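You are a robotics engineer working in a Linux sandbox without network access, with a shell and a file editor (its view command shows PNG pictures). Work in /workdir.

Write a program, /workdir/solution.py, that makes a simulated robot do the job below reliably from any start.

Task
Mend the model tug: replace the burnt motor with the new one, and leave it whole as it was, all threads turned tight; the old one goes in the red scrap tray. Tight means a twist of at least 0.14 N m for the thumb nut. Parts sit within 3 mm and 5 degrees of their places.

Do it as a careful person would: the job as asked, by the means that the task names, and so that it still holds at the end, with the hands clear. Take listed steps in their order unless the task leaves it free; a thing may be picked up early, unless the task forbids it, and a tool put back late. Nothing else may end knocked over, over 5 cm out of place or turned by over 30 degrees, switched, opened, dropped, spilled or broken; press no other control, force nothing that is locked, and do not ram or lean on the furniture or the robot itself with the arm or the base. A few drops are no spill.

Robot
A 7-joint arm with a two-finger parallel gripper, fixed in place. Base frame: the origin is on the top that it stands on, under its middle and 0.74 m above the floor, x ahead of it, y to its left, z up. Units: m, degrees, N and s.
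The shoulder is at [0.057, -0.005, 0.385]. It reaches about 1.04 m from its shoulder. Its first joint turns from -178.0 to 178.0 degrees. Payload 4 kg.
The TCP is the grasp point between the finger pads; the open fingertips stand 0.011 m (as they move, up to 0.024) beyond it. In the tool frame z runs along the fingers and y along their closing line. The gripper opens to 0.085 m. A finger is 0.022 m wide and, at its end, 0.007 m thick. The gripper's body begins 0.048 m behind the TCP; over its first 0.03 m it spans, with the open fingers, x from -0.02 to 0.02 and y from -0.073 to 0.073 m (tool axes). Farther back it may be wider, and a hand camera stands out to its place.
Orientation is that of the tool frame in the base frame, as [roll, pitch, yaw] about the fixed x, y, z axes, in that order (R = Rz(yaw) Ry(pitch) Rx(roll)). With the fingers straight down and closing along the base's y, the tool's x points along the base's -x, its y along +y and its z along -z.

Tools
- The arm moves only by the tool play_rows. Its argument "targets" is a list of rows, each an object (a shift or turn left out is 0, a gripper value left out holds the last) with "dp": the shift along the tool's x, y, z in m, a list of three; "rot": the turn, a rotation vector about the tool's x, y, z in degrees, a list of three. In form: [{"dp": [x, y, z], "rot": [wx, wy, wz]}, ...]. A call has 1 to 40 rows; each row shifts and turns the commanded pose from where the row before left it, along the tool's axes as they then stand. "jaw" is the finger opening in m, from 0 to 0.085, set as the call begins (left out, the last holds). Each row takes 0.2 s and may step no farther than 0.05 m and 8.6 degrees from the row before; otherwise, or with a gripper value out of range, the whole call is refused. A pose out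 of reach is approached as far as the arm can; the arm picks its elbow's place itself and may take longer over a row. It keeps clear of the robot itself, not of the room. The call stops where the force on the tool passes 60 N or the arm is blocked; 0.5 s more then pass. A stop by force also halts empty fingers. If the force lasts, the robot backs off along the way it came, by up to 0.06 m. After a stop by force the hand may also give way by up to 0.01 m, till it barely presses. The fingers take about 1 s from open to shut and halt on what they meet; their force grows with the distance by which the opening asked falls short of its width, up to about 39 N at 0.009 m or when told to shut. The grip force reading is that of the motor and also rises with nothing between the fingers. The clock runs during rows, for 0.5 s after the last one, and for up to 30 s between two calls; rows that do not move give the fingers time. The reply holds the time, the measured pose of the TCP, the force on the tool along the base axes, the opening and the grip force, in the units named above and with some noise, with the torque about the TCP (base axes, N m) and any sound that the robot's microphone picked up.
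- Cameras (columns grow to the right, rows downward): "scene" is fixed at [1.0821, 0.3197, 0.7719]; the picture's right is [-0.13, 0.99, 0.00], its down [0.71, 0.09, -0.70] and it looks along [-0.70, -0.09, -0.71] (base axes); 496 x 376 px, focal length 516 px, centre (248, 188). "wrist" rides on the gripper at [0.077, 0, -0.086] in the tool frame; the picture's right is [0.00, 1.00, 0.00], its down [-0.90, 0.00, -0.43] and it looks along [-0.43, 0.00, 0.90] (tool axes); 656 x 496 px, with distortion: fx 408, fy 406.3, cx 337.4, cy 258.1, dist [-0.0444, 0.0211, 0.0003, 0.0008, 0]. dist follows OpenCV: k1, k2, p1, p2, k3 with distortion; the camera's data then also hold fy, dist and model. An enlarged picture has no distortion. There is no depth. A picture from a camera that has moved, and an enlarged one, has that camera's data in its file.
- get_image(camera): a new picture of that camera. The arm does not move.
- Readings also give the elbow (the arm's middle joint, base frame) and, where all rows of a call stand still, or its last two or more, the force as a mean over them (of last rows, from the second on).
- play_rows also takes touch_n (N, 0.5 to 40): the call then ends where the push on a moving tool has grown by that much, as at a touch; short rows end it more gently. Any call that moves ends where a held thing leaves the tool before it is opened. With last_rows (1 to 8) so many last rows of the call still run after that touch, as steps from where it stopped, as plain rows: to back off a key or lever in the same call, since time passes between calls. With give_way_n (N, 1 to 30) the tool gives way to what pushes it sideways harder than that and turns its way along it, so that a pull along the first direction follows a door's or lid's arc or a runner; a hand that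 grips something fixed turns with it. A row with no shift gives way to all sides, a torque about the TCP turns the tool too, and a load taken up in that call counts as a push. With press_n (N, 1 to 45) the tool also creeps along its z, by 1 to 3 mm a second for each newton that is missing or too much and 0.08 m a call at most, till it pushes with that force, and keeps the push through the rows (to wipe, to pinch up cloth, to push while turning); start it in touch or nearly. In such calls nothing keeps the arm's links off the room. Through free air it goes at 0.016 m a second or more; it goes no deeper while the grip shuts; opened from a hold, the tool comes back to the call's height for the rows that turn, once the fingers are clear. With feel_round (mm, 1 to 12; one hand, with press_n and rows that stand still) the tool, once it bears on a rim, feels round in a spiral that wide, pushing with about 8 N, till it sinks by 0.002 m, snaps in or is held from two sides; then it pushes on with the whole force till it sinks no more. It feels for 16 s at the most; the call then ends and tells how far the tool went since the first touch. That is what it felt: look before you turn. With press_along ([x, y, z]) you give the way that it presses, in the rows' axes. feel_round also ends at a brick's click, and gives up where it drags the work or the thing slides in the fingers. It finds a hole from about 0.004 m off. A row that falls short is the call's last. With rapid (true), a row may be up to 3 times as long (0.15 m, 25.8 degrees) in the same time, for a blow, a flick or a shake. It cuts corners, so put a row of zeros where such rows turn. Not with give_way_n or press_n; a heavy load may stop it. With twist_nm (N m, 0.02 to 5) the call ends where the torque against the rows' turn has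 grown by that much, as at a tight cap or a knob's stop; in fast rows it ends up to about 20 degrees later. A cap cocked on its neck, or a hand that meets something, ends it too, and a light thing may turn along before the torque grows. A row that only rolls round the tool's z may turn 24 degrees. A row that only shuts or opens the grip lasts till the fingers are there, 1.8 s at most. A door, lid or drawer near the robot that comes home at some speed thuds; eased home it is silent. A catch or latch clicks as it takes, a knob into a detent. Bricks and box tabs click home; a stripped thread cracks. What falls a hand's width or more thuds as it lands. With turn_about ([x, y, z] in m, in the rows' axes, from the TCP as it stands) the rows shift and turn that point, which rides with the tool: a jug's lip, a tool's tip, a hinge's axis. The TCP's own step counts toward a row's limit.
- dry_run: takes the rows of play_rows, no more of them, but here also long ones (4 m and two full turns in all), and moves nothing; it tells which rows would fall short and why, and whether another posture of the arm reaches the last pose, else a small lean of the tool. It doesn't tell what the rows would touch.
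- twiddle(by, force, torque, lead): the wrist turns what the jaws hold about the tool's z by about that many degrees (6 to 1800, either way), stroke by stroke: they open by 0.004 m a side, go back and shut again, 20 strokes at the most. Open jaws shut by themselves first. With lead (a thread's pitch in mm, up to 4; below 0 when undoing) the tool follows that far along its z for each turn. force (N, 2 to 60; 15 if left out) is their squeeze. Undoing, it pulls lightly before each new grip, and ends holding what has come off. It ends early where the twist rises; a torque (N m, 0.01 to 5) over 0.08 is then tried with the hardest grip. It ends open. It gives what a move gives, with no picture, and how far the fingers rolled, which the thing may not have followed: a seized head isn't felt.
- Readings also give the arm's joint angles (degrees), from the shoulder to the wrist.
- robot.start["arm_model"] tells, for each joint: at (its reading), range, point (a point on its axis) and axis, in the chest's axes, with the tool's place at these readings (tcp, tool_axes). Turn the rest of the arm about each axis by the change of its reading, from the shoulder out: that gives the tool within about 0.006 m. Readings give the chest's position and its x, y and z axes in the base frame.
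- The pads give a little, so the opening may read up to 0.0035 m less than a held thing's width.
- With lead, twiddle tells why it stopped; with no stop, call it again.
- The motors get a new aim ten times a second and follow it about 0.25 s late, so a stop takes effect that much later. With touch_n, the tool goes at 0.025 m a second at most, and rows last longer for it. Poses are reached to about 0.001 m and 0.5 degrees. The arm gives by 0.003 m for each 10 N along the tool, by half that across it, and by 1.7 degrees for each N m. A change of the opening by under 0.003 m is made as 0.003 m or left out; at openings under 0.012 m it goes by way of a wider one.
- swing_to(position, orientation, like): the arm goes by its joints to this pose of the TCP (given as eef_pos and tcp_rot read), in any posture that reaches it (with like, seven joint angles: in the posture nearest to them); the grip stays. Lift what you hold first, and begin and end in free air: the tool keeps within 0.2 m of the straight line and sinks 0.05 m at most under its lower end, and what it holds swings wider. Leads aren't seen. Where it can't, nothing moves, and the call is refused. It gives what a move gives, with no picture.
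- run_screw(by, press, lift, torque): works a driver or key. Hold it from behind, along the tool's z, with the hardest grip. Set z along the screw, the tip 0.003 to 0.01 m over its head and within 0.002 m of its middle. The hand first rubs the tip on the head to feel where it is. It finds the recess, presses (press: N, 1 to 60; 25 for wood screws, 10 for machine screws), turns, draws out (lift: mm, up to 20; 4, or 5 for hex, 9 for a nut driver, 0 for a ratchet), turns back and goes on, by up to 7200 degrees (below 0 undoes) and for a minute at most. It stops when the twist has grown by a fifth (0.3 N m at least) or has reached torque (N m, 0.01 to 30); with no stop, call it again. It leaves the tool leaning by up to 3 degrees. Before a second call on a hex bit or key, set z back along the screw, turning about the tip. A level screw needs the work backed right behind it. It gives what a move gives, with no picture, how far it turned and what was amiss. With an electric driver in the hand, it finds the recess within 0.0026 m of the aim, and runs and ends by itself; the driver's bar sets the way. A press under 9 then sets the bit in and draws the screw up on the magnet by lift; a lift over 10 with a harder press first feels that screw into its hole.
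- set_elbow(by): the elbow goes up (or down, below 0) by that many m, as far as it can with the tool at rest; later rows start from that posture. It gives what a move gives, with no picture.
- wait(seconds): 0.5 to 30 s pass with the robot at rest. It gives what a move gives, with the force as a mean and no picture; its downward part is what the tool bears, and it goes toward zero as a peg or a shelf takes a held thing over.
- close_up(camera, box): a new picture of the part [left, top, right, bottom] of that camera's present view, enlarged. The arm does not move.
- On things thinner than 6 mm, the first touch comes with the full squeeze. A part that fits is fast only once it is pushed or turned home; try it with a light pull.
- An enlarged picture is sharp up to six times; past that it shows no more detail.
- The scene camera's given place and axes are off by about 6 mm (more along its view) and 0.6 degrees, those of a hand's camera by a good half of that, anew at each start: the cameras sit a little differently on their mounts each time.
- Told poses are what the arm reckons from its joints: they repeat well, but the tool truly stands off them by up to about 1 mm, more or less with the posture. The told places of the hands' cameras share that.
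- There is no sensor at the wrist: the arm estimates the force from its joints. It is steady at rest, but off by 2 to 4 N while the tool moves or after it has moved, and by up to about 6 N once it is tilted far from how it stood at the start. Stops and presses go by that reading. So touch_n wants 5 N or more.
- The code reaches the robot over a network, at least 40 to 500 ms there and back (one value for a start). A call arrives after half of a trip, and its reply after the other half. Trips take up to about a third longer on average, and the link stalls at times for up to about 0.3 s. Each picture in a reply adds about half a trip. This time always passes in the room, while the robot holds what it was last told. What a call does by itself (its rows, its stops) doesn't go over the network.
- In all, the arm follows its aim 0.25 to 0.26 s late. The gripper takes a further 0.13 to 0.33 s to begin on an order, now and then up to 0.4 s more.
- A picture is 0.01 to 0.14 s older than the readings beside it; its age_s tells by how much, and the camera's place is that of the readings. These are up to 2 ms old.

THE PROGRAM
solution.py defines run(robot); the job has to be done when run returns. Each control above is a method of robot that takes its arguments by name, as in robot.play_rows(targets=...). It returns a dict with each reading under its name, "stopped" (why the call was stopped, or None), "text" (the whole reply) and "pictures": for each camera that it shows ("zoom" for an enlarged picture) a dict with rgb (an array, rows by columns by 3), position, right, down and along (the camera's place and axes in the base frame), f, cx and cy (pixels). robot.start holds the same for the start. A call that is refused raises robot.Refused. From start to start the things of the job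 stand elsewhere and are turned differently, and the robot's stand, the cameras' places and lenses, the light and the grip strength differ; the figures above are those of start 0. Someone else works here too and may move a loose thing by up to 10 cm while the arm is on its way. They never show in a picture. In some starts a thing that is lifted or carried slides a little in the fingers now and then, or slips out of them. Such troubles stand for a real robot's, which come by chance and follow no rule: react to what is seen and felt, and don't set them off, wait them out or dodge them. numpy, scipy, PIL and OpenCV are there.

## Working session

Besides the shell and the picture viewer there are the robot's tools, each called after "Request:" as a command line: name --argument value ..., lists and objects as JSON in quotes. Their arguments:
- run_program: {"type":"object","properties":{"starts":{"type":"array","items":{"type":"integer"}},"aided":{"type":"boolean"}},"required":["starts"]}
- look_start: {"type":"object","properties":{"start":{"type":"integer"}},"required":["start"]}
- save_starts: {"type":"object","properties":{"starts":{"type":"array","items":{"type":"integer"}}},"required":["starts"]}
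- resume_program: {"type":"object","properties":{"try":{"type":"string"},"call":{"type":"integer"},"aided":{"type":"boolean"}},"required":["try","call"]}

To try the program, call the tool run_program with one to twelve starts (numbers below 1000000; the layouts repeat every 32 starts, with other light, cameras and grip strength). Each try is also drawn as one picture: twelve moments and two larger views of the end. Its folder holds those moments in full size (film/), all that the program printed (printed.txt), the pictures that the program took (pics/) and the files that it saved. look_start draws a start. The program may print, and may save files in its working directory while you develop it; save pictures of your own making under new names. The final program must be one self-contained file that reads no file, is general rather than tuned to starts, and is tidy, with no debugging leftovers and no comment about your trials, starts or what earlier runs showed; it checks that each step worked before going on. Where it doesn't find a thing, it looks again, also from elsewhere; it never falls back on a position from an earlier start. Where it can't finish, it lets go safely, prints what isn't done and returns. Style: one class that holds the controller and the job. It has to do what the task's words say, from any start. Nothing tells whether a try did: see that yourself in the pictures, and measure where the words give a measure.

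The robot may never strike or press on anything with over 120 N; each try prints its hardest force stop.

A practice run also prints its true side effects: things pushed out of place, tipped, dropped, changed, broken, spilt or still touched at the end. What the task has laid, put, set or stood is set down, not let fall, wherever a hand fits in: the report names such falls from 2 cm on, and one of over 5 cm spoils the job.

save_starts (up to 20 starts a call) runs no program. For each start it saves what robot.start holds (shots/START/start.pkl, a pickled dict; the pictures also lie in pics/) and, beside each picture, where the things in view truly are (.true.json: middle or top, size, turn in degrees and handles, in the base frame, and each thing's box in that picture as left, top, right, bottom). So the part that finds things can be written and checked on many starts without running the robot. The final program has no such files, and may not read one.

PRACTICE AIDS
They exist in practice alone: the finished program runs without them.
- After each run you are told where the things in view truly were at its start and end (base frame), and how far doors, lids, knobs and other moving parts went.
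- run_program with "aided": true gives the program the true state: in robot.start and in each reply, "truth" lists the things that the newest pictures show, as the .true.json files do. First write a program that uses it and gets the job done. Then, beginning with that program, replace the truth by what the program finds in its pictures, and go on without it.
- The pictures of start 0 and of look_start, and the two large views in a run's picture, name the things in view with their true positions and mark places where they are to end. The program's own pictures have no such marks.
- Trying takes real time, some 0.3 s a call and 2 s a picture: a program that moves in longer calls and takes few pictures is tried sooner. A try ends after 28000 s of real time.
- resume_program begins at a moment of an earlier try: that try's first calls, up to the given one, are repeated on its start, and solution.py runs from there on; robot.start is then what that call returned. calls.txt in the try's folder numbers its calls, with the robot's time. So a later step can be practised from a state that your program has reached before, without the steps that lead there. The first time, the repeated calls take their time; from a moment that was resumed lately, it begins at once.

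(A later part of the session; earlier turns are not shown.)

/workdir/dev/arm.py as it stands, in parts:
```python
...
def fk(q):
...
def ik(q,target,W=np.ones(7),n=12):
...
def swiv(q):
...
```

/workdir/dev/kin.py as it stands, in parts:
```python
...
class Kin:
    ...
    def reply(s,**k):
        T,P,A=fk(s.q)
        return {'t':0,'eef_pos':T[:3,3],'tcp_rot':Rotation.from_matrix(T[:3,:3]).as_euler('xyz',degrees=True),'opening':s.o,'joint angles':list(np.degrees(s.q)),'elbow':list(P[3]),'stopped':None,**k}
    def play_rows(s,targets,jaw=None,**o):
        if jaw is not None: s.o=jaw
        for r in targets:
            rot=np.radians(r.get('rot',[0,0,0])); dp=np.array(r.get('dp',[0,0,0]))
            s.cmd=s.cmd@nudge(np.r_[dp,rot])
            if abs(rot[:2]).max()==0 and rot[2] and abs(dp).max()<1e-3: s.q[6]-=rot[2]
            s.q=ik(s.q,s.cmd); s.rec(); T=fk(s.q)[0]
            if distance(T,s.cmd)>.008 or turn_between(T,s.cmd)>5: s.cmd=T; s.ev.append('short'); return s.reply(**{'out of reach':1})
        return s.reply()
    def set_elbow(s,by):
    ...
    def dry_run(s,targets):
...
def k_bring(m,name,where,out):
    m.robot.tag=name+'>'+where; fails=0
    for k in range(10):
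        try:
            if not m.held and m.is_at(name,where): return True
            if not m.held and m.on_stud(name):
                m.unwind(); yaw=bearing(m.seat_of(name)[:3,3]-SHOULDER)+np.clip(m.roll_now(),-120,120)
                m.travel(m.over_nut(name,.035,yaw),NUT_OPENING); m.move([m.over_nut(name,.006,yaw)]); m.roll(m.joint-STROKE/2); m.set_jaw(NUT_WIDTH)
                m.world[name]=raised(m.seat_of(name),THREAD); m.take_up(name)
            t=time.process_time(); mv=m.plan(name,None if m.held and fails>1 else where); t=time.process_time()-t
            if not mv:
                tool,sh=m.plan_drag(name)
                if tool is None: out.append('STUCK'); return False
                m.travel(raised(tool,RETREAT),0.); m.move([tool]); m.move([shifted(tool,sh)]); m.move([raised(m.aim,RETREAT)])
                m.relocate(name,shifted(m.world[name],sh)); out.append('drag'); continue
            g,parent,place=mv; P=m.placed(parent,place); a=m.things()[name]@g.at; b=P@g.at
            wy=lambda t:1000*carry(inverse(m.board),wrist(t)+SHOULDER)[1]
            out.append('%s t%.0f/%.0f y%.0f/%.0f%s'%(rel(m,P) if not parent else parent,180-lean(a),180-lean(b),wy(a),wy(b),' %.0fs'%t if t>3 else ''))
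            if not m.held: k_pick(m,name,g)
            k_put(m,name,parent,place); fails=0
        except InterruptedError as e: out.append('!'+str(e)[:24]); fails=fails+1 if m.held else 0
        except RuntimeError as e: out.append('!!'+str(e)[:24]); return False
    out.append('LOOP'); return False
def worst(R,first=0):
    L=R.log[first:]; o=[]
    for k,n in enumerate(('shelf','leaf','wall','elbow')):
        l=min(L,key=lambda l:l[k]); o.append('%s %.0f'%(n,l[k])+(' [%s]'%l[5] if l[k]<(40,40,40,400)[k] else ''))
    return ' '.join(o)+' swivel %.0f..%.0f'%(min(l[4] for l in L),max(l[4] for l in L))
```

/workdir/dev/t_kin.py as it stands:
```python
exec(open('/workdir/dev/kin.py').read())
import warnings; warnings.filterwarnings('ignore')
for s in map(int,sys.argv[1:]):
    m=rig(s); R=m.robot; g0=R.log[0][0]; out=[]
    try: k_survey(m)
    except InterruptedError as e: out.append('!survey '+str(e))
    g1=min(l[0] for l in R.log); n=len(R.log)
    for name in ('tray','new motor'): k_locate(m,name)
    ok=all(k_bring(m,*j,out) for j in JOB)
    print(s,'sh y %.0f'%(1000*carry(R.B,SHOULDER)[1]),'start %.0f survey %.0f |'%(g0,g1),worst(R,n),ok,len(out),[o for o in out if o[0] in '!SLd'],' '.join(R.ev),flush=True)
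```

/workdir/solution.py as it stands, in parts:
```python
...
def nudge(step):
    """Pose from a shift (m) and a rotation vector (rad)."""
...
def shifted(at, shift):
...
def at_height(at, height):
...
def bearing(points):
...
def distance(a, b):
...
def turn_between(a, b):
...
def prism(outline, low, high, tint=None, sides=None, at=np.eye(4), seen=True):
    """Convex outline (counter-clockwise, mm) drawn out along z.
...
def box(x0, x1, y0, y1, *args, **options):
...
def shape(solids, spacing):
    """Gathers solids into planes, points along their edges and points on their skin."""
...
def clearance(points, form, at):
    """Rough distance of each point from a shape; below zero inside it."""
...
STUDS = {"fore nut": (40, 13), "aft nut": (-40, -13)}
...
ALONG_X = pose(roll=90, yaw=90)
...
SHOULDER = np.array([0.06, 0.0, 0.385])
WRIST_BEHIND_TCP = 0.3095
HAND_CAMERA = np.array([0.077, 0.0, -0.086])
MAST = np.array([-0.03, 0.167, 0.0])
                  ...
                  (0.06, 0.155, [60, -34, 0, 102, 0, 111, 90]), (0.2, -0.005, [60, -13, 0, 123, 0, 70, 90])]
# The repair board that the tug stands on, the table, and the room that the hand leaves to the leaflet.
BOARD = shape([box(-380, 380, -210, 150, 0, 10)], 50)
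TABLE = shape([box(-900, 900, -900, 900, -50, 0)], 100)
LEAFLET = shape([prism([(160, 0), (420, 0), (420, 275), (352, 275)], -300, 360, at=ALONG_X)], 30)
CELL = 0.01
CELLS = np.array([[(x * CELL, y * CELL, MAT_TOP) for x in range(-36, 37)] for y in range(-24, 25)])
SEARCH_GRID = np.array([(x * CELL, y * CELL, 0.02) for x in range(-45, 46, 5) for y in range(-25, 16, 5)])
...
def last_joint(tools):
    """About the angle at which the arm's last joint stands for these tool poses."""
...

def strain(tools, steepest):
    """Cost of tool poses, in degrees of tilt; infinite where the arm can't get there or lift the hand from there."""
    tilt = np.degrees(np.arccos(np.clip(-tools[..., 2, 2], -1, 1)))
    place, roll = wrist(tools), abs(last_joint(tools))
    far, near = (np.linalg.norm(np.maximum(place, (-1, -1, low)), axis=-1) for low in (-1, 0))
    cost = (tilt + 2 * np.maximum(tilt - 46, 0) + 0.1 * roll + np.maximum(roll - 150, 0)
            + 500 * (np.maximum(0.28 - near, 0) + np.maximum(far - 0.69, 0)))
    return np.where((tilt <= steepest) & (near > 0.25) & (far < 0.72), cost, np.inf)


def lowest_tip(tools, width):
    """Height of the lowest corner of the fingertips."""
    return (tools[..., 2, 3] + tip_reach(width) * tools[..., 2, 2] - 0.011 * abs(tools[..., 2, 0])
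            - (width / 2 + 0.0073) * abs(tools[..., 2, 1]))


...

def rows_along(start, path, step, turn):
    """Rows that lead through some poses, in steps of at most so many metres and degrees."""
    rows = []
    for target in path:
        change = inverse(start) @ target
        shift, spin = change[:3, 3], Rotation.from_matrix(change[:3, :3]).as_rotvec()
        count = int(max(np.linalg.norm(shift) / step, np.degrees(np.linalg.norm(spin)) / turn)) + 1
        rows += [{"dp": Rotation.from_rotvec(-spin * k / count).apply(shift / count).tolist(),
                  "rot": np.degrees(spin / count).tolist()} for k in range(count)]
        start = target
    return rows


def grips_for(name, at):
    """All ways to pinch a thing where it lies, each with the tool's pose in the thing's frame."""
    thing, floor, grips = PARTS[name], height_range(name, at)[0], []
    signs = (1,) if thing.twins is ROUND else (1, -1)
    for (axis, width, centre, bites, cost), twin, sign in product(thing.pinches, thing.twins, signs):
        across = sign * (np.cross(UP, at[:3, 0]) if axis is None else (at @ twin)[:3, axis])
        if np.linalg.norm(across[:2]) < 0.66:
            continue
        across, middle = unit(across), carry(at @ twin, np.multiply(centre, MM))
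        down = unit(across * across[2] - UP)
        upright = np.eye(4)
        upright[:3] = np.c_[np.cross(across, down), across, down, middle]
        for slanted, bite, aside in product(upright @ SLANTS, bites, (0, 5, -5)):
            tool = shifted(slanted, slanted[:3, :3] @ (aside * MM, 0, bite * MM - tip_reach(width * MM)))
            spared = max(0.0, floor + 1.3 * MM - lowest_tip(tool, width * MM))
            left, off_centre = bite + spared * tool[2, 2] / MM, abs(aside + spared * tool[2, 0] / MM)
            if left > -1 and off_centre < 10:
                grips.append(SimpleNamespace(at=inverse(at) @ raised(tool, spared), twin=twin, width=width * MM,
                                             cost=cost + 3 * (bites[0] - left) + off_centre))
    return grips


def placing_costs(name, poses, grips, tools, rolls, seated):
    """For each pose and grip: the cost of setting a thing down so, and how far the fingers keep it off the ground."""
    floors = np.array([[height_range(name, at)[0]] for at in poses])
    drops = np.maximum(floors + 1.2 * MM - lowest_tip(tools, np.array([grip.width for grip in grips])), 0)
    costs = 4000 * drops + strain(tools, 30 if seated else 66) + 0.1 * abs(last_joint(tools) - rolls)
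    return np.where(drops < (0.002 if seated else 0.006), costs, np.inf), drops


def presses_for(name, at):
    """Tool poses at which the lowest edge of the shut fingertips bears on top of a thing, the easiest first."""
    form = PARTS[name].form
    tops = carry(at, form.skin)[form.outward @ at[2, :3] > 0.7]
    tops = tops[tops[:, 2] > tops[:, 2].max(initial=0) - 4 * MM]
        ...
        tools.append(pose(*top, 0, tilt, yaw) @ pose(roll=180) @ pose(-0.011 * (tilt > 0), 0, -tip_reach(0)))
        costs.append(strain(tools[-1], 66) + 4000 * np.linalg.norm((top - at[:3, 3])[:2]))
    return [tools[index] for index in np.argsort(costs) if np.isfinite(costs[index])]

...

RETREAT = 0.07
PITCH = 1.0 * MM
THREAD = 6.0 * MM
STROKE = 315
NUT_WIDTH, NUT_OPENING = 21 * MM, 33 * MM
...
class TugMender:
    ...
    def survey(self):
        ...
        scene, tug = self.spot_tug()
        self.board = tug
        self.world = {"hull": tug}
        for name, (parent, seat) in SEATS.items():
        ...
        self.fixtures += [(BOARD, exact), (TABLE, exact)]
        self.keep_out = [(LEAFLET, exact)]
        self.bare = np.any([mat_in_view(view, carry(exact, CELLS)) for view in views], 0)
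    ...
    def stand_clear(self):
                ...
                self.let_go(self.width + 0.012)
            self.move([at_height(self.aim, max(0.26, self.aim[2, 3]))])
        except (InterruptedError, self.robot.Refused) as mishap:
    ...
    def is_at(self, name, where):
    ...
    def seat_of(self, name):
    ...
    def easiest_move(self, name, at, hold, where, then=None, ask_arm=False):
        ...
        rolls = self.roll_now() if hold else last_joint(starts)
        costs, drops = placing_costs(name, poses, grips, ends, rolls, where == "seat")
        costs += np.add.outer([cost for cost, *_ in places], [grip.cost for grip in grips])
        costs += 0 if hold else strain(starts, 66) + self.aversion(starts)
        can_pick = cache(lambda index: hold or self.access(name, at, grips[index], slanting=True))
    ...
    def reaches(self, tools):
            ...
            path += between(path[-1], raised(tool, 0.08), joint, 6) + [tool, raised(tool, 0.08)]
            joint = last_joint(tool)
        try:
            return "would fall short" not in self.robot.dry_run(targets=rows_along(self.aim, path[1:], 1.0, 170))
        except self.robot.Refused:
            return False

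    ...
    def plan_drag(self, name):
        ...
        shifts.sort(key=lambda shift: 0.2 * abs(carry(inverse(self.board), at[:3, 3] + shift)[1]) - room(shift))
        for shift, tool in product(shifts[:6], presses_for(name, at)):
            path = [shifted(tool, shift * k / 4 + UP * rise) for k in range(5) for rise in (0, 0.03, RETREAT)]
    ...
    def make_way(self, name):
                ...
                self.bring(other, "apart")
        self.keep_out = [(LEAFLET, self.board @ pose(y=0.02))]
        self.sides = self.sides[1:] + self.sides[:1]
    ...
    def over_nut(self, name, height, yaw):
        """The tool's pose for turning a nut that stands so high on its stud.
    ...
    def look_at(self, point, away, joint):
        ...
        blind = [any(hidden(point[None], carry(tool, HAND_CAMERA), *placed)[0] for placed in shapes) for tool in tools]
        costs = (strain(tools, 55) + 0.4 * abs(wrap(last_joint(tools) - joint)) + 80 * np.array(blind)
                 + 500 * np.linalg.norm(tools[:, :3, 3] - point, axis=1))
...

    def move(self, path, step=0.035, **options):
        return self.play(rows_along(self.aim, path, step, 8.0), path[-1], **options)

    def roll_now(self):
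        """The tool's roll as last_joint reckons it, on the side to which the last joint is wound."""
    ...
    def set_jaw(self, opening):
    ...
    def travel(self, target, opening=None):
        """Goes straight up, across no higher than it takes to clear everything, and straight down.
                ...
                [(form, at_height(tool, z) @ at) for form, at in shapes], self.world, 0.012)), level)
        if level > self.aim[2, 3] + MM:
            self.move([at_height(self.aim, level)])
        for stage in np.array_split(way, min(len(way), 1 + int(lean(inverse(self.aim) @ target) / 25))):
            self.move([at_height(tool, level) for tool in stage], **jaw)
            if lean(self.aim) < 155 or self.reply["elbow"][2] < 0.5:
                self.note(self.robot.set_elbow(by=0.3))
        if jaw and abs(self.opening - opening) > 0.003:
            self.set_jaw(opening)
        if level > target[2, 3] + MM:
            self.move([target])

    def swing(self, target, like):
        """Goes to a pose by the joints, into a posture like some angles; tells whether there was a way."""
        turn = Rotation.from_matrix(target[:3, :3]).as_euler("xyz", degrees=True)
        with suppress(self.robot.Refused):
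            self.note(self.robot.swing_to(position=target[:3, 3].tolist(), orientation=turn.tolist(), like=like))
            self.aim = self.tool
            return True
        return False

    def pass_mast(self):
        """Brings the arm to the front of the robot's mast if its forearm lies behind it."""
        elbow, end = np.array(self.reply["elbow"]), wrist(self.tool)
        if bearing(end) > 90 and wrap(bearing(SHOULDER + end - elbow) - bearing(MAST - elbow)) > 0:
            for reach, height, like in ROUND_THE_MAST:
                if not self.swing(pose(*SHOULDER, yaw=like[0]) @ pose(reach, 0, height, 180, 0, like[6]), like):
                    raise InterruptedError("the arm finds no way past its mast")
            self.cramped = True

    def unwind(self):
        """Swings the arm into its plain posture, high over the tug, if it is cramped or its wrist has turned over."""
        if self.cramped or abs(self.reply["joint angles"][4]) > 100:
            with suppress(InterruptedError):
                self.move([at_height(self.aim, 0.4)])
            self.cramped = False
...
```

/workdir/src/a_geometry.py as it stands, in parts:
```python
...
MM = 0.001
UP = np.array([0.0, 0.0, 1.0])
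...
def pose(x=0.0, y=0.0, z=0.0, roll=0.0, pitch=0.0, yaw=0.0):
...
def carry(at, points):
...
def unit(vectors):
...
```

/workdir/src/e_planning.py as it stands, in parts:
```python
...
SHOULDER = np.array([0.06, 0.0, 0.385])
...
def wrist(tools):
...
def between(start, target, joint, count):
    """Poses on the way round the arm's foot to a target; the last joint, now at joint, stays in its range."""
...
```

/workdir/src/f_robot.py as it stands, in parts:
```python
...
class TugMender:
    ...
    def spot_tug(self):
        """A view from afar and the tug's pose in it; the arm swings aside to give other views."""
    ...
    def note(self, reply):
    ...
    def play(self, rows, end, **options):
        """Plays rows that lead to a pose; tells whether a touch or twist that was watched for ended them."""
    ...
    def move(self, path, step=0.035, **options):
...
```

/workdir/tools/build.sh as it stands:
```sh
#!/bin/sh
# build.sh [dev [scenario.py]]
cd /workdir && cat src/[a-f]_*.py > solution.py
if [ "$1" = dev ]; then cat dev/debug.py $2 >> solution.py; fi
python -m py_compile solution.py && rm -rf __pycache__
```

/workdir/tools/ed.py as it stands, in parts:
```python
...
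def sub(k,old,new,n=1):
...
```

```bash
cd /workdir && head -32 runs/062_start2/printed.txt | cut -c1-200; cat > /tmp/t.py <<'E'
exec(open('/workdir/dev/kin.py').read())
q=np.radians([-117,38,-23,85,16,60,0]); T=fk(q)[0]
for k in range(1,31): q=ik(q,T@pose(yaw=4*k))
print(np.degrees(q).round(),swiv(q))
for n in (1,):
  q=np.radians([-117,38,-23,85,16,60,0])
  for k in range(1,7): q=ik(q,T@pose(yaw=20*k))
  print(np.degrees(q).round(),swiv(q))
E
python /tmp/t.py; grep -h "travel\|see_nut" runs/058_start1025/detail.txt | head -30 | cut -c1-200
```

```text
at 0 swivel -29.7 z 0.678 [-121, 46, -40, 90, 34, 57, 80] 
   set 0.30 swivel -13.6 z 0.704 [-109, 41, -18, 90, 15, 51, 95] dt 1.9 moved 0.5mm 0.0deg
 rolled swivel 15.8 z 0.701 [-82, 41, 26, 91, -21, 53, -35] 
   set 0.30 swivel 9.0 z 0.707 [-88, 40, 16, 91, -13, 51, -42] dt 1.5 moved 0.5mm 0.2deg
t: 24.7
eef_pos: [-0.0103, -0.5028, 0.1988]
tcp_rot: [-179.9, 0.1, -150.7]
wrist_force: [-0.9, -0.9, -1.0]
moment: [0.14, -0.22, -0.06]
opening: 0.0853
grip_force: 0.0
joint angles: [-88.4, 39.7, 15.9, 91.1, -13.3, 51.0, -41.5]
elbow: [0.062, -0.27, 0.7072]
out of reach, approached as far as the arm can: row 1
chest position: [-0.0002, 0.0001, 0.3849]
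chest axes: [[1.0, 0.0, 0.0], [0.0, 1.0, 0.0], [0.0, 0.0, 1.0]]
   set 0.30 swivel 9.1 z 0.707 [-88, 40, 16, 91, -13, 51, -42] dt 1.2 moved 0.2mm 0.1deg
   set 0.02 swivel 9.1 z 0.707 [-88, 40, 16, 91, -13, 51, -42] dt 1.1 moved 0.0mm 0.0deg
   set 0.10 swivel 9.1 z 0.707 [-88, 40, 16, 91, -13, 51, -42] dt 1.3 moved 0.0mm 0.0deg
at 1 swivel 11.0 z 0.734 [-93, 34, 22, 121, -25, 30, -58] 
   set 0.30 swivel 2.3 z 0.739 [-104, 33, 6, 120, -8, 27, -74] dt 1.8 moved 0.3mm 0.1deg
 rolled swivel -31.5 z 0.695 [-141, 43, -47, 119, 51, 40, 70] 
   set 0.30 swivel -15.0 z 0.729 [-126, 35, -24, 120, 28, 30, 91] dt 2.0 moved 0.4mm 0.1deg
   set 0.30 swivel -8.7 z 0.736 [-119, 34, -14, 120, 16, 28, 102] dt 1.7 moved 0.2mm 0.1deg
   set 0.02 swivel -8.9 z 0.736 [-119, 34, -14, 120, 16, 28, 102] dt 1.2 moved 0.1mm 0.0deg
!! Refused('1.0 is not a number from -0.4 to 0.4')
at 2 swivel -18.6 z 0.565 [-109, 65, -18, 47, 17, 70, 125] 
   set 0.30 swivel -10.2 z 0.571 [-106, 64, -9, 47, 8, 69, 129] dt 1.5 moved 0.8mm 0.1deg
 rolled swivel 31.5 z 0.553 [-91, 66, 37, 49, -35, 73, -92] 
   set 0.30 swivel 18.2 z 0.567 [-95, 64, 22, 49, -22, 70, -97] dt 1.8 moved 0.9mm 0.1deg
   set 0.30 swivel 5.1 z 0.573 [-100, 63, 8, 48, -8, 69, -104] dt 1.6 moved 0.2mm 0.0deg
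   set 0.02 swivel 5.1 z 0.573 [-100, 63, 8, 48, -8, 69, -104] dt 1.2 moved 0.2mm 0.1deg
[ -98.   36.    8.   86.   -6.   59. -102.] 3.578156533415719
[ -98.   36.    8.   86.   -6.   59. -102.] 3.5903695355566083
 793.7 travel (88.5 2.0 134.3|180.0 0.0 -15.0) 0.037 -> None j3 -39 j5 40 j6 56 j7 -28 pred 0 
 808.0 travel (87.8 0.8 279.1|180.0 0.0 114.8) 0.085 -> None j3 -71 j5 54 j6 84 j7 95 pred 130 
 820.6 travel (88.2 0.8 156.2|-180.0 0.0 -165.2) 0.085 -> None j3 -8 j5 8 j6 51 j7 -156 pred -150 
 832.2 travel (88.2 0.8 156.2|180.0 0.0 64.8) 0.085 -> None j3 -59 j5 56 j6 68 j7 42 pred 80 
 853.5 travel (83.5 18.4 130.5|-180.0 -58.0 -75.4) 0.029 -> None j3 14 j5 68 j6 50 j7 -151 pred -91 
 880.2 travel (16.9 110.2 63.8|179.9 32.2 -0.2) -> None j3 -6 j5 6 j6 82 j7 -0 pred 3 
 903.0 travel (-9.8 116.3 78.5|-162.5 30.8 -170.9) 0.037 -> None j3 22 j5 -5 j6 -40 j7 173 pred 176 
 927.5 travel (67.5 116.2 52.9|179.5 -58.0 -14.6) -> None j3 -9 j5 -20 j6 -86 j7 -0 pred -23 
 942.0 travel (90.1 111.1 72.4|-180.0 0.0 0.0) 0.037 -> None j3 19 j5 -23 j6 42 j7 22 pred 4 
 955.4 travel (38.8 13.9 154.5|-179.8 0.2 -14.4) -> None j3 23 j5 -23 j6 47 j7 21 pred 1 
 973.0 travel (39.5 12.7 167.3|180.0 0.0 -14.8) 0.033 -> None j3 24 j5 -22 j6 48 j7 19 pred 0 
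 973.0 see_nut fore nut -> 0.00508  
 979.7 see_nut fore nut -> 0.005918  
 997.8 see_nut fore nut -> 0.005016  
1015.8 see_nut fore nut -> 0.004179  
1033.1 see_nut fore nut -> 0.003184  
1051.4 see_nut fore nut -> 0.002413  
1069.8 see_nut fore nut -> 0.00151  
1088.5 see_nut fore nut -> 0.000678  
1105.6 travel (-86.2 -1.3 134.3|180.0 0.0 -14.7) 0.037 -> None j3 0 j5 -0 j6 27 j7 8 pred 7 
1118.8 travel (-39.8 -13.3 154.4|179.9 -0.1 -15.1) -> None j3 1 j5 -0 j6 36 j7 7 pred 6 
1135.2 travel (-40.2 -13.1 167.3|180.0 0.0 -15.5) 0.033 -> None j3 0 j5 -1 j6 37 j7 7 pred 6 
1135.2 see_nut aft nut -> 0.005687  
1142.0 see_nut aft nut -> 0.005848  
1159.1 see_nut aft nut -> 0.004923  
1176.8 see_nut aft nut -> 0.004145  
1194.7 see_nut aft nut -> 0.003285  
1210.4 see_nut aft nut -> 0.002362  
1228.4 see_nut aft nut -> 0.001442  
1246.5 see_nut aft nut -> 0.000642  
```

View /workdir/runs/052_start1017/film.png

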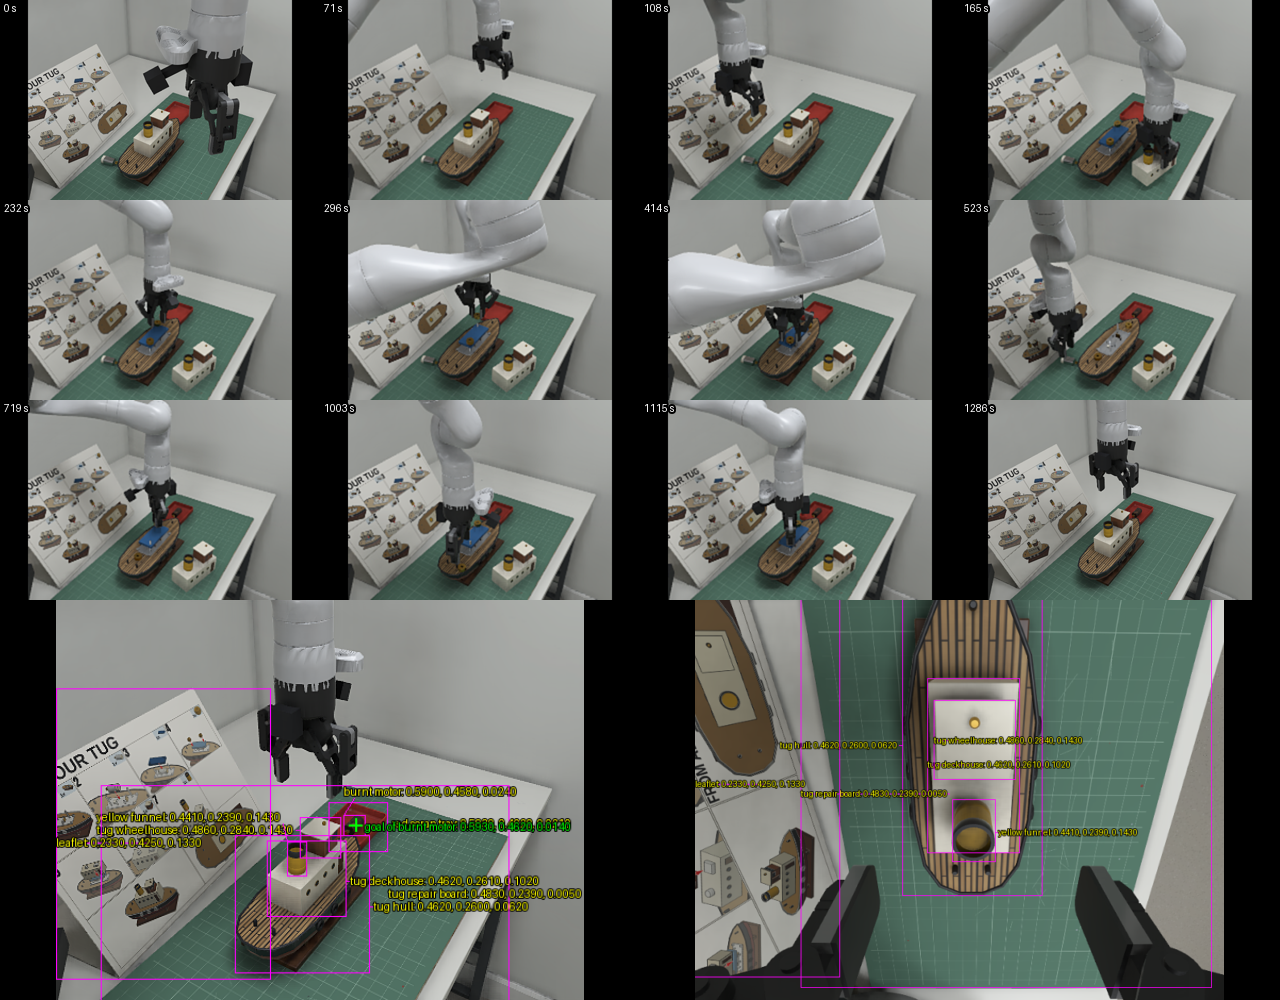

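```bash
cd /workdir && cat > dev/sc_rolls.py <<'E'
def swivel(m):
    e=np.array(m.reply['elbow'])-SHOULDER; w=unit(wrist(m.tool)); up=unit(UP-w*w[2]); return np.degrees(np.arctan2(e@np.cross(up,w),e@up))
def scenario(m):
    scene,H=m.spot_tug(); m.board=H; m.world={}
    P=lambda x,y,z,*a:H@pose(x*MM,y*MM,z*MM,*a)
    def show(tag,t0=None): print(tag,'swivel %.1f'%swivel(m),(1000*carry(inverse(H),np.array(m.reply['elbow']))).round(),np.round(m.reply['joint angles']).astype(int).tolist(),'' if t0 is None else 'dt %.1f'%(m.reply['t']-t0))
    def go(t): m.move(between(m.aim,t,m.joint,12))
    def up():
        for k in range(2): m.note(m.robot.set_elbow(by=.3))
    def roll(a,per):
        n=int(abs(a)/per)+1; t=m.reply['t']
        try: m.play([{'dp':[0,0,1e-5],'rot':[0,0,float(a/n)]}]*n,m.aim@pose(z=1e-5*n,yaw=a))
        except InterruptedError as e: print('!!',e)
        show('   roll %.0f by %.1f'%(a,a/n),t)
    go(P(0,-130,300,180,0,0)); go(P(0,-130,128,180,0,0)); up(); show('start')
    for per in (8,12,16,20,24):
        for a in (96,-96,-96,96): roll(a*.999,per)
        up(); show('reset')
    for goal in (-157,157):
        for k in range(3):
            roll(m.joint-goal,24); roll(-315*np.sign(-goal),24)
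        roll(m.joint,8); up(); show('reset')
E
tools/build.sh dev dev/sc_rolls.py
```

```text
(no output)
```

Request:
run_program --starts '[2]' --aided true

```text
start 2: the program ran to its end; ended at 150 s after 53 calls; force stops 0; side effects: none; picture: runs/063_start2/film.png
truly, at the start (base frame, m): new motor middle [0.155, -0.288, 0.02], turned 82.0 degrees; tug deckhouse middle [0.057, -0.51, 0.102], turned -90.0 degrees; tug wheelhouse middle [0.057, -0.544, 0.143], turned -90.0 degrees; yellow funnel middle [0.057, -0.48, 0.143], turned -90.0 degrees; tug tray top [0.107, -0.745, 0.014], turned -90.0 degrees; tug hull middle [0.057, -0.51, 0.062], turned -90.0 degrees; tug repair board middle [0.027, -0.51, 0.005], turned -90.0 degrees
truly, at the end (base frame, m): new motor middle [0.155, -0.288, 0.02], turned 82.0 degrees; tug deckhouse middle [0.057, -0.51, 0.102], turned -90.0 degrees; tug wheelhouse middle [0.057, -0.544, 0.143], turned -90.0 degrees; yellow funnel middle [0.057, -0.48, 0.143], turned -90.0 degrees; tug hull middle [0.057, -0.51, 0.062], turned -90.0 degrees; tug repair board middle [0.027, -0.51, 0.005], turned -90.0 degrees; red scrap tray middle [0.107, -0.745, 0.021], turned -90.0 degrees; leaflet middle [0.329, -0.553, 0.133], turned -92.0 degrees
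, -53, 88, 54, 59, 72] dt 2.3
   roll 96 by 16.0 swivel 5.4 [-199.  -50.  668.] [-101, 48, 9, 90, -10, 43, 24] dt 2.1
reset swivel 5.3 [-199.  -50.  668.] [-101, 48, 9, 90, -10, 43, 24] 
   roll 96 by 19.2 swivel 39.1 [-156.   79.  613.] [-79, 56, 50, 91, -50, 57, -42] dt 2.1
   roll -96 by -19.2 swivel -5.5 [-211.  -95.  667.] [-110, 48, -6, 89, 6, 43, 11] dt 2.1
   roll -96 by -19.2 swivel -45.9 [-247. -247.  593.] [-135, 61, -54, 89, 55, 59, 71] dt 2.2
   roll 96 by 19.2 swivel -0.6 [-206.  -75.  669.] [-106, 48, 1, 90, -2, 43, 17] dt 2.1
reset swivel -0.8 [-206.  -76.  669.] [-106, 48, 1, 90, -1, 43, 17] 
   roll 96 by 24.0 swivel 43.4 [-150.   92.  601.] [-77, 58, 55, 91, -54, 60, -39] dt 2.2
   roll -96 by -24.0 swivel -7.7 [-214. -104.  667.] [-112, 48, -8, 90, 10, 43, 8] dt 2.1
   roll -96 by -24.0 swivel -46.7 [-247. -250.  591.] [-135, 61, -54, 88, 56, 60, 71] dt 2.2
   roll 96 by 24.0 swivel 4.2 [-201.  -55.  668.] [-102, 48, 8, 90, -8, 43, 23] dt 2.0
reset swivel 4.1 [-201.  -56.  668.] [-103, 48, 7, 90, -8, 43, 23] 
   roll 180 by 22.5 swivel 56.3 [-137.  128.  558.] [-72, 65, 67, 91, -63, 68, -118] dt 3.7
   roll -315 by -22.5 swivel -49.4 [-249. -258.  582.] [-136, 63, -57, 88, 58, 62, 109] dt 5.4
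   roll 266 by 22.2 swivel 38.7 [-156.   78.  613.] [-79, 56, 50, 91, -49, 57, -77] dt 4.6
   roll -315 by -22.5 swivel -66.9 [-254. -299.  517.] [-141, 72, -73, 88, 71, 74, 151] dt 5.4
   roll 308 by 23.7 swivel 43.1 [-151.   92.  602.] [-77, 58, 54, 91, -54, 60, -67] dt 5.1
   roll -315 by -22.5 swivel -73.0 [-253. -308.  492.] [-141, 76, -78, 88, 76, 79, 157] dt 5.3
   roll 157 by 7.8 swivel -50.7 [-249. -261.  577.] [-137, 64, -58, 88, 59, 63, 7] dt 4.8
reset swivel -8.4 [-215. -107.  666.] [-112, 48, -9, 90, 10, 43, 42] 
   roll -115 by -22.9 swivel -52.0 [-251. -265.  573.] [-137, 64, -59, 88, 60, 63, 122] dt 2.7
   roll 315 by 22.5 swivel 47.7 [-146.  106.  588.] [-75, 60, 59, 91, -57, 62, -107] dt 5.1
   roll -264 by -22.0 swivel -44.6 [-246. -243.  597.] [-134, 60, -52, 88, 54, 59, 75] dt 4.6
   roll 315 by 22.5 swivel 62.8 [-130.  139.  533.] [-71, 69, 73, 91, -68, 74, -152] dt 5.4
   roll -309 by -23.8 swivel -41.7 [-244. -234.  605.] [-133, 59, -49, 88, 51, 57, 71] dt 5.0
   roll 315 by 22.5 swivel 67.2 [-127.  148.  516.] [-70, 71, 77, 92, -71, 76, -156] dt 5.2
   roll -156 by -7.8 swivel 42.5 [-152.   90.  603.] [-77, 58, 54, 91, -53, 59, -10] dt 4.8
reset swivel 8.3 [-195.  -36.  666.] [-99, 48, 13, 90, -14, 44, -39] 
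t 149.7 pics 1
```

```bash
cd /workdir && cat runs/063_start2/printed.txt | cut -c1-200
```

```text
start swivel -1.7 [-207.  -79.  669.] [-107, 48, 0, 90, 0, 43, 16] 
   roll 96 by 8.0 swivel 18.0 [-182.    3.  657.] [-92, 49, 26, 91, -27, 46, -58] dt 3.3
   roll -96 by -8.0 swivel -0.9 [-206.  -75.  669.] [-106, 48, 1, 90, -1, 43, 17] dt 3.3
   roll -96 by -8.0 swivel -20.2 [-227. -156.  653.] [-121, 51, -25, 89, 27, 46, 91] dt 3.3
   roll 96 by 8.0 swivel -1.3 [-207.  -78.  669.] [-107, 48, 0, 90, 0, 42, 16] dt 3.2
reset swivel -1.3 [-206.  -78.  669.] [-107, 48, 0, 90, 0, 43, 16] 
   roll 96 by 12.0 swivel 17.8 [-183.    1.  657.] [-92, 49, 25, 90, -27, 46, -58] dt 2.5
   roll -96 by -12.0 swivel -1.2 [-207.  -77.  669.] [-107, 48, 0, 90, 0, 42, 17] dt 2.4
   roll -96 by -12.0 swivel -20.4 [-227. -157.  653.] [-121, 51, -25, 89, 27, 46, 91] dt 2.5
   roll 96 by 12.0 swivel -0.5 [-205.  -75.  669.] [-106, 48, 1, 90, -2, 43, 17] dt 2.4
reset swivel -0.6 [-206.  -75.  669.] [-106, 48, 1, 90, -2, 43, 17] 
   roll 96 by 16.0 swivel 25.6 [-172.   32.  644.] [-86, 51, 35, 91, -36, 50, -52] dt 2.3
   roll -96 by -16.0 swivel -16.9 [-223. -142.  658.] [-119, 50, -21, 89, 22, 45, -1] dt 2.1
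   roll -96 by -16.0 swivel -45.6 [-247. -246.  594.] [-135, 61, -53, 88, 54, 59, 72] dt 2.3
   roll 96 by 16.0 swivel 5.4 [-199.  -50.  668.] [-101, 48, 9, 90, -10, 43, 24] dt 2.1
reset swivel 5.3 [-199.  -50.  668.] [-101, 48, 9, 90, -10, 43, 24] 
   roll 96 by 19.2 swivel 39.1 [-156.   79.  613.] [-79, 56, 50, 91, -50, 57, -42] dt 2.1
   roll -96 by -19.2 swivel -5.5 [-211.  -95.  667.] [-110, 48, -6, 89, 6, 43, 11] dt 2.1
   roll -96 by -19.2 swivel -45.9 [-247. -247.  593.] [-135, 61, -54, 89, 55, 59, 71] dt 2.2
   roll 96 by 19.2 swivel -0.6 [-206.  -75.  669.] [-106, 48, 1, 90, -2, 43, 17] dt 2.1
reset swivel -0.8 [-206.  -76.  669.] [-106, 48, 1, 90, -1, 43, 17] 
   roll 96 by 24.0 swivel 43.4 [-150.   92.  601.] [-77, 58, 55, 91, -54, 60, -39] dt 2.2
   roll -96 by -24.0 swivel -7.7 [-214. -104.  667.] [-112, 48, -8, 90, 10, 43, 8] dt 2.1
   roll -96 by -24.0 swivel -46.7 [-247. -250.  591.] [-135, 61, -54, 88, 56, 60, 71] dt 2.2
   roll 96 by 24.0 swivel 4.2 [-201.  -55.  668.] [-102, 48, 8, 90, -8, 43, 23] dt 2.0
reset swivel 4.1 [-201.  -56.  668.] [-103, 48, 7, 90, -8, 43, 23] 
   roll 180 by 22.5 swivel 56.3 [-137.  128.  558.] [-72, 65, 67, 91, -63, 68, -118] dt 3.7
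   roll -315 by -22.5 swivel -49.4 [-249. -258.  582.] [-136, 63, -57, 88, 58, 62, 109] dt 5.4
   roll 266 by 22.2 swivel 38.7 [-156.   78.  613.] [-79, 56, 50, 91, -49, 57, -77] dt 4.6
   roll -315 by -22.5 swivel -66.9 [-254. -299.  517.] [-141, 72, -73, 88, 71, 74, 151] dt 5.4
   roll 308 by 23.7 swivel 43.1 [-151.   92.  602.] [-77, 58, 54, 91, -54, 60, -67] dt 5.1
   roll -315 by -22.5 swivel -73.0 [-253. -308.  492.] [-141, 76, -78, 88, 76, 79, 157] dt 5.3
   roll 157 by 7.8 swivel -50.7 [-249. -261.  577.] [-137, 64, -58, 88, 59, 63, 7] dt 4.8
reset swivel -8.4 [-215. -107.  666.] [-112, 48, -9, 90, 10, 43, 42] 
   roll -115 by -22.9 swivel -52.0 [-251. -265.  573.] [-137, 64, -59, 88, 60, 63, 122] dt 2.7
   roll 315 by 22.5 swivel 47.7 [-146.  106.  588.] [-75, 60, 59, 91, -57, 62, -107] dt 5.1
   roll -264 by -22.0 swivel -44.6 [-246. -243.  597.] [-134, 60, -52, 88, 54, 59, 75] dt 4.6
   roll 315 by 22.5 swivel 62.8 [-130.  139.  533.] [-71, 69, 73, 91, -68, 74, -152] dt 5.4
   roll -309 by -23.8 swivel -41.7 [-244. -234.  605.] [-133, 59, -49, 88, 51, 57, 71] dt 5.0
   roll 315 by 22.5 swivel 67.2 [-127.  148.  516.] [-70, 71, 77, 92, -71, 76, -156] dt 5.2
   roll -156 by -7.8 swivel 42.5 [-152.   90.  603.] [-77, 58, 54, 91, -53, 59, -10] dt 4.8
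reset swivel 8.3 [-195.  -36.  666.] [-99, 48, 13, 90, -14, 44, -39] 
t 149.7 pics 1
```

```bash
cd /workdir && cp -r src src_061 && cat tools/ed.py
PYTHONPATH=tools python - <<'E'
from ed import *
sub('e','''WRIST_BEHIND_TCP = 0.3095
''','''UPPER_ARM, FOREARM, WRIST_BEHIND_TCP, ARM_RADIUS = 0.421, 0.314, 0.3095, 0.046
''')
sub('e','''# The repair board that the tug stands on, the table, and the room that the hand leaves to the leaflet.
''','''# The repair board that the tug stands on, the table, and the room that the arm leaves to the leaflet and to the
# wall with its shelf.
''')
sub('e','''CELL = 0.01
''','''SHELF = shape([prism([(315, 735), (330, 720), (540, 560), (900, 560), (900, 1200), (315, 1200)], -900, 900, at=ALONG_X),
               box(-900, 900, 540, 900, 0, 560)], 200)
CELL = 0.01
''')
between('e','def strain(','def lowest_tip(','''def high_elbow(ends):
    """Where the elbow is at its highest for some places of the wrist, both from the shoulder."""
    line, span = unit(ends), np.clip(np.linalg.norm(ends, axis=-1, keepdims=True), 0.2, 0.73)
    along = (span ** 2 + UPPER_ARM ** 2 - FOREARM ** 2) / (2 * span)
    return along * line + np.sqrt(UPPER_ARM ** 2 - along ** 2) * unit(UP - line * line[..., 2:])


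def strain(tools, steepest, board):
    """Cost of tool poses, in degrees of tilt; infinite where the arm can't get there or lift the hand from there."""
    tilt = np.degrees(np.arccos(np.clip(-tools[..., 2, 2], -1, 1)))
    place, roll = wrist(tools), abs(last_joint(tools))
    far, near = (np.linalg.norm(np.maximum(place, (-1, -1, low)), axis=-1) for low in (-1, 0))
    bent_back = (np.cross(unit(place - high_elbow(place)), unit(np.cross(UP, place))) * tools[..., :3, 2]).sum(-1)
    elbows = SHOULDER + high_elbow(place + UP * np.maximum(0.22 - tools[..., 2, 3:], 0))
    room = clearance(elbows.reshape(-1, 3), SHELF, board).reshape(tilt.shape) - ARM_RADIUS
    cost = (tilt + 2 * np.maximum(tilt - 46, 0) + 0.1 * roll + np.maximum(roll - 150, 0) + 80 * np.maximum(bent_back, 0)
            + 500 * (np.maximum(0.28 - near, 0) + np.maximum(far - 0.69, 0) + np.maximum(0.12 - room, 0)))
    return np.where((tilt <= steepest) & (near > 0.25) & (far < 0.72) & (room > 0.04), cost, np.inf)


def posture(model, angles):
    """The tool's pose at some joint angles, with a point on each joint's axis and its direction (chest's axes)."""
    at, points, axes = np.eye(4), [], []
    for point, axis, angle in zip(np.array(model["point"]), unit(np.array(model["axis"])), angles - model["at"]):
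        points.append(carry(at, point))
        axes.append(at[:3, :3] @ axis)
        turn = nudge(np.r_[0, 0, 0, axis * np.radians(angle)])
        at = at @ shifted(turn, point - carry(turn, point))
    tool = pose(*model["tcp"])
    tool[:3, :3] = np.transpose(model["tool_axes"])
    return at @ tool, np.array(points), np.array(axes)


def forecast(model, reading, path):
    """Where elbow and wrist will be at each pose of a path; the arm goes with the least turning of its joints."""
    angles, chest = np.array(reading["joint angles"]), np.array(reading["chest position"])
    (low, high), joints = np.transpose(model["range"]), []
    for target in path:
        for _ in range(5):
            tool, points, axes = posture(model, angles)
            miss = np.r_[(target - tool)[:3, 3] - chest, cv2.Rodrigues(target[:3, :3] @ tool[:3, :3].T)[0][:, 0]]
            lever = np.c_[np.cross(axes, tool[:3, 3] - points), axes]
            for _ in range(3):
                step = np.degrees(lever @ np.linalg.solve(lever.T @ lever + 1e-4 * np.eye(6), miss))
                step /= max(1.0, abs(step).max() / 17)
                lever[(angles + step < low) | (angles + step > high)] = 0
            angles = np.clip(angles + step, low, high)
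        joints.append(chest + points[[3, 5]])
    return np.swapaxes(joints, 0, 1)


''')
between('e','def rows_along(','def grips_for(','''def in_steps(start, path, step, turn):
    """Poses from a start through some others, at most so many metres and degrees apart."""
    poses = [start]
    for target in path:
        change = inverse(start) @ target
        whole = np.r_[change[:3, 3], Rotation.from_matrix(change[:3, :3]).as_rotvec()]
        count = int(max(distance(start, target) / step, turn_between(start, target) / turn)) + 1
        poses += [start @ nudge(whole * k / count) for k in range(1, count)] + [target]
        start = target
    return poses


def rows_through(poses):
    return [{"dp": change[:3, 3].tolist(), "rot": Rotation.from_matrix(change[:3, :3]).as_rotvec(degrees=True).tolist()}
            for change in inverse(poses[:-1]) @ poses[1:]]


''')
sub('e','def placing_costs(name, poses, grips, tools, rolls, seated):','def placing_costs(name, poses, grips, tools, rolls, seated, board):')
sub('e','strain(tools, 30 if seated else 66)','strain(tools, 30 if seated else 66, board)')
sub('e','def presses_for(name, at):','def presses_for(name, at, board):')
sub('e','strain(tools[-1], 66)','strain(tools[-1], 66, board)')
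sub('f','rolls, where == "seat")','rolls, where == "seat", self.board)')
sub('f','strain(starts, 66)','strain(starts, 66, self.board)')
sub('f','presses_for(name, at))','presses_for(name, at, self.board))')
sub('f','strain(tools, 55)','strain(tools, 55, self.board)')
sub('f','''        try:
            return "would fall short" not in self.robot.dry_run(targets=rows_along(self.aim, path[1:], 1.0, 170))
''','''        try:
            return "would fall short" not in self.robot.dry_run(rows)
''')
sub('f','''            joint = last_joint(tool)
        try:
            return "would fall short" not in self.robot.dry_run(rows)
''','''            joint = last_joint(tool)
        try:
            return "would fall short" not in self.robot.dry_run(targets=rows_through(path))
''')
sub('f','self.play(rows_along(self.aim, path, step, 8.0), path[-1], **options)','self.play(rows_through(in_steps(self.aim, path, step, 8.0)), path[-1], **options)')
between('f','''        if level > self.aim[2, 3] + MM:
            self.move([at_height(self.aim, level)])''','''    def swing(''','''        if level > self.aim[2, 3] + MM:
            self.fly([at_height(self.aim, level)])
        self.fly([at_height(tool, level) for tool in way], **jaw)
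        if jaw and abs(self.opening - opening) > 0.003:
            self.set_jaw(opening)
        if level > target[2, 3] + MM:
            self.fly([target])

    def fly(self, path, **options):
        """Moves through free air, with stops to raise the elbow before it swings out or comes near the furniture."""
        steps = in_steps(self.aim, path, STRIDE, 8.0)[1:]
        while steps:
            swing, room = self.arm_outlook(steps)
            if swing.max() > ELBOW_SWING or room.min() < 0:
                self.note(self.robot.set_elbow(by=0.3))
                swing, room = self.arm_outlook(steps)
            fine = (swing[1:] < max(ELBOW_SWING, swing[1] + 0.05)) & (room[1:] > min(0, room[0] - 3 * MM))
            count = np.argmin(np.r_[fine, False])
            if not count:
                self.cramped = True
                raise InterruptedError("the arm has no room to go on")
            self.move(steps[:count], **options)
            steps = steps[count:]

    def arm_outlook(self, steps):
        """For now and for each step: how far the elbow is off its highest place, and what room the arm has."""
        elbows, wrists = forecast(self.robot.start["arm_model"], self.reply, [self.tool] + steps)
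        links = np.r_[np.linspace(SHOULDER[None], elbows, 12), np.linspace(elbows, wrists, 12)]
        rooms = [clearance(links.reshape(-1, 3), *placed).reshape(len(links), -1).min(0) for placed in self.keep_out]
        return (np.linalg.norm(elbows - SHOULDER - high_elbow(wrists - SHOULDER), axis=1),
                np.min(rooms + [elbows[:, 2] - 0.25], 0) - ARM_RADIUS)

''')
sub('f','def move(self, path, step=0.035, **options):','def move(self, path, step=STRIDE, **options):')
sub('f','RETREAT = 0.07\n','STRIDE, RETREAT, ELBOW_SWING = 0.035, 0.07, 0.15\n')
sub('f','self.move([at_height(self.aim, 0.4)])','self.fly([at_height(self.aim, 0.4)])')
sub('f','self.move([at_height(self.aim, max(0.26, self.aim[2, 3]))])','self.fly([at_height(self.aim, max(0.26, self.aim[2, 3]))])')
sub('f','''        self.board = tug
''','''        self.board, self.keep_out = tug, [(LEAFLET, tug), (SHELF, tug)]
''')
sub('f','self.keep_out = [(LEAFLET, exact)]','self.keep_out = [(LEAFLET, exact), (SHELF, exact)]')
sub('f','self.keep_out = [(LEAFLET, self.board @ pose(y=0.02))]','self.keep_out[0] = LEAFLET, self.board @ pose(y=0.02)')
E
python - <<'E'
import re
s=open('/workdir/dev/kin.py').read()
s=s.replace("""            if abs(rot[:2]).max()==0 and rot[2] and abs(dp).max()<1e-3: s.q[6]-=rot[2]
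            s.q=ik(s.q,s.cmd);""","""            s.q=ik(s.q,s.cmd,np.r_[np.ones(6),.35 if abs(rot[2])>.27 else 1]);""")
s=s.replace("'stopped':None,**k}","'stopped':None,'chest position':[0,0,.385],**k}")
s=s.replace("m.roll(m.joint-STROKE/2); m.set_jaw(NUT_WIDTH)","[(m.roll(m.joint+STROKE/2),m.roll(-STROKE)) for k in range(3)]; m.set_jaw(NUT_WIDTH)")
s=s.replace("def worst(","""def k_screw(m,name):
    m.robot.tag='screw '+name; m.unwind(); yaw=bearing(m.seat_of(name)[:3,3]-SHOULDER)+np.clip(m.roll_now(),-120,120)
    m.travel(m.over_nut(name,.035,yaw),NUT_OPENING); m.move([m.over_nut(name,.006,yaw)]); [(m.roll(m.joint-STROKE/2),m.roll(STROKE)) for k in range(3)]
def worst(""")
s=s.replace("if not m.held and m.is_at(name,where): return True","if not m.held and m.is_at(name,where):\n                if name in STUDS and where=='seat': k_screw(m,name)\n                return True")
open('/workdir/dev/kin.py','w').write(s)
E
tools/build.sh && awk 'length>120' solution.py; time python dev/t_kin.py 1 307 9 13 28 | cut -c1-300
```

```text
"""usage: from ed import sub; sub('f', old, new)"""
import glob
def sub(k,old,new,n=1):
    f=glob.glob(f'/workdir/src/{k}_*.py')[0] if len(k)==1 else k; s=open(f).read()
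    assert s.count(old)==n,(s.count(old),old[:80]); open(f,'w').write(s.replace(old,new))
def between(k,a,b,new):
    f=glob.glob(f'/workdir/src/{k}_*.py')[0] if len(k)==1 else k; s=open(f).read()
    assert s.count(a)==1,(s.count(a),a); i=s.index(a); j=s.index(b,i+1); open(f,'w').write(s[:i]+new+s[j:])
1 sh y 143 start -14 survey -17 | shelf 100 leaf 96 wall 210 elbow 397 [screw fore nut] swivel -67..96 True 10 [] e e e e e e
307 sh y 83 start -25 survey -25 | shelf 93 leaf 135 wall 239 elbow 425 swivel -86..90 True 10 [] swing swing swing swing swing e e e e e e e e
9 sh y 83 start 24 survey 24 | shelf 130 leaf 134 wall 238 elbow 423 swivel -88..90 True 10 [] e e e e e e e e e
13 sh y 100 start 276 survey 189 | shelf 110 leaf 122 wall 224 elbow 421 swivel -88..91 True 10 [] e e e e e e e e
28 sh y 83 start 334 survey 188 | shelf 129 leaf 140 wall 238 elbow 430 swivel -74..89 True 10 [] e e e e e e
real	0m28.323s
user	0m32.912s
sys	0m0.263s
```

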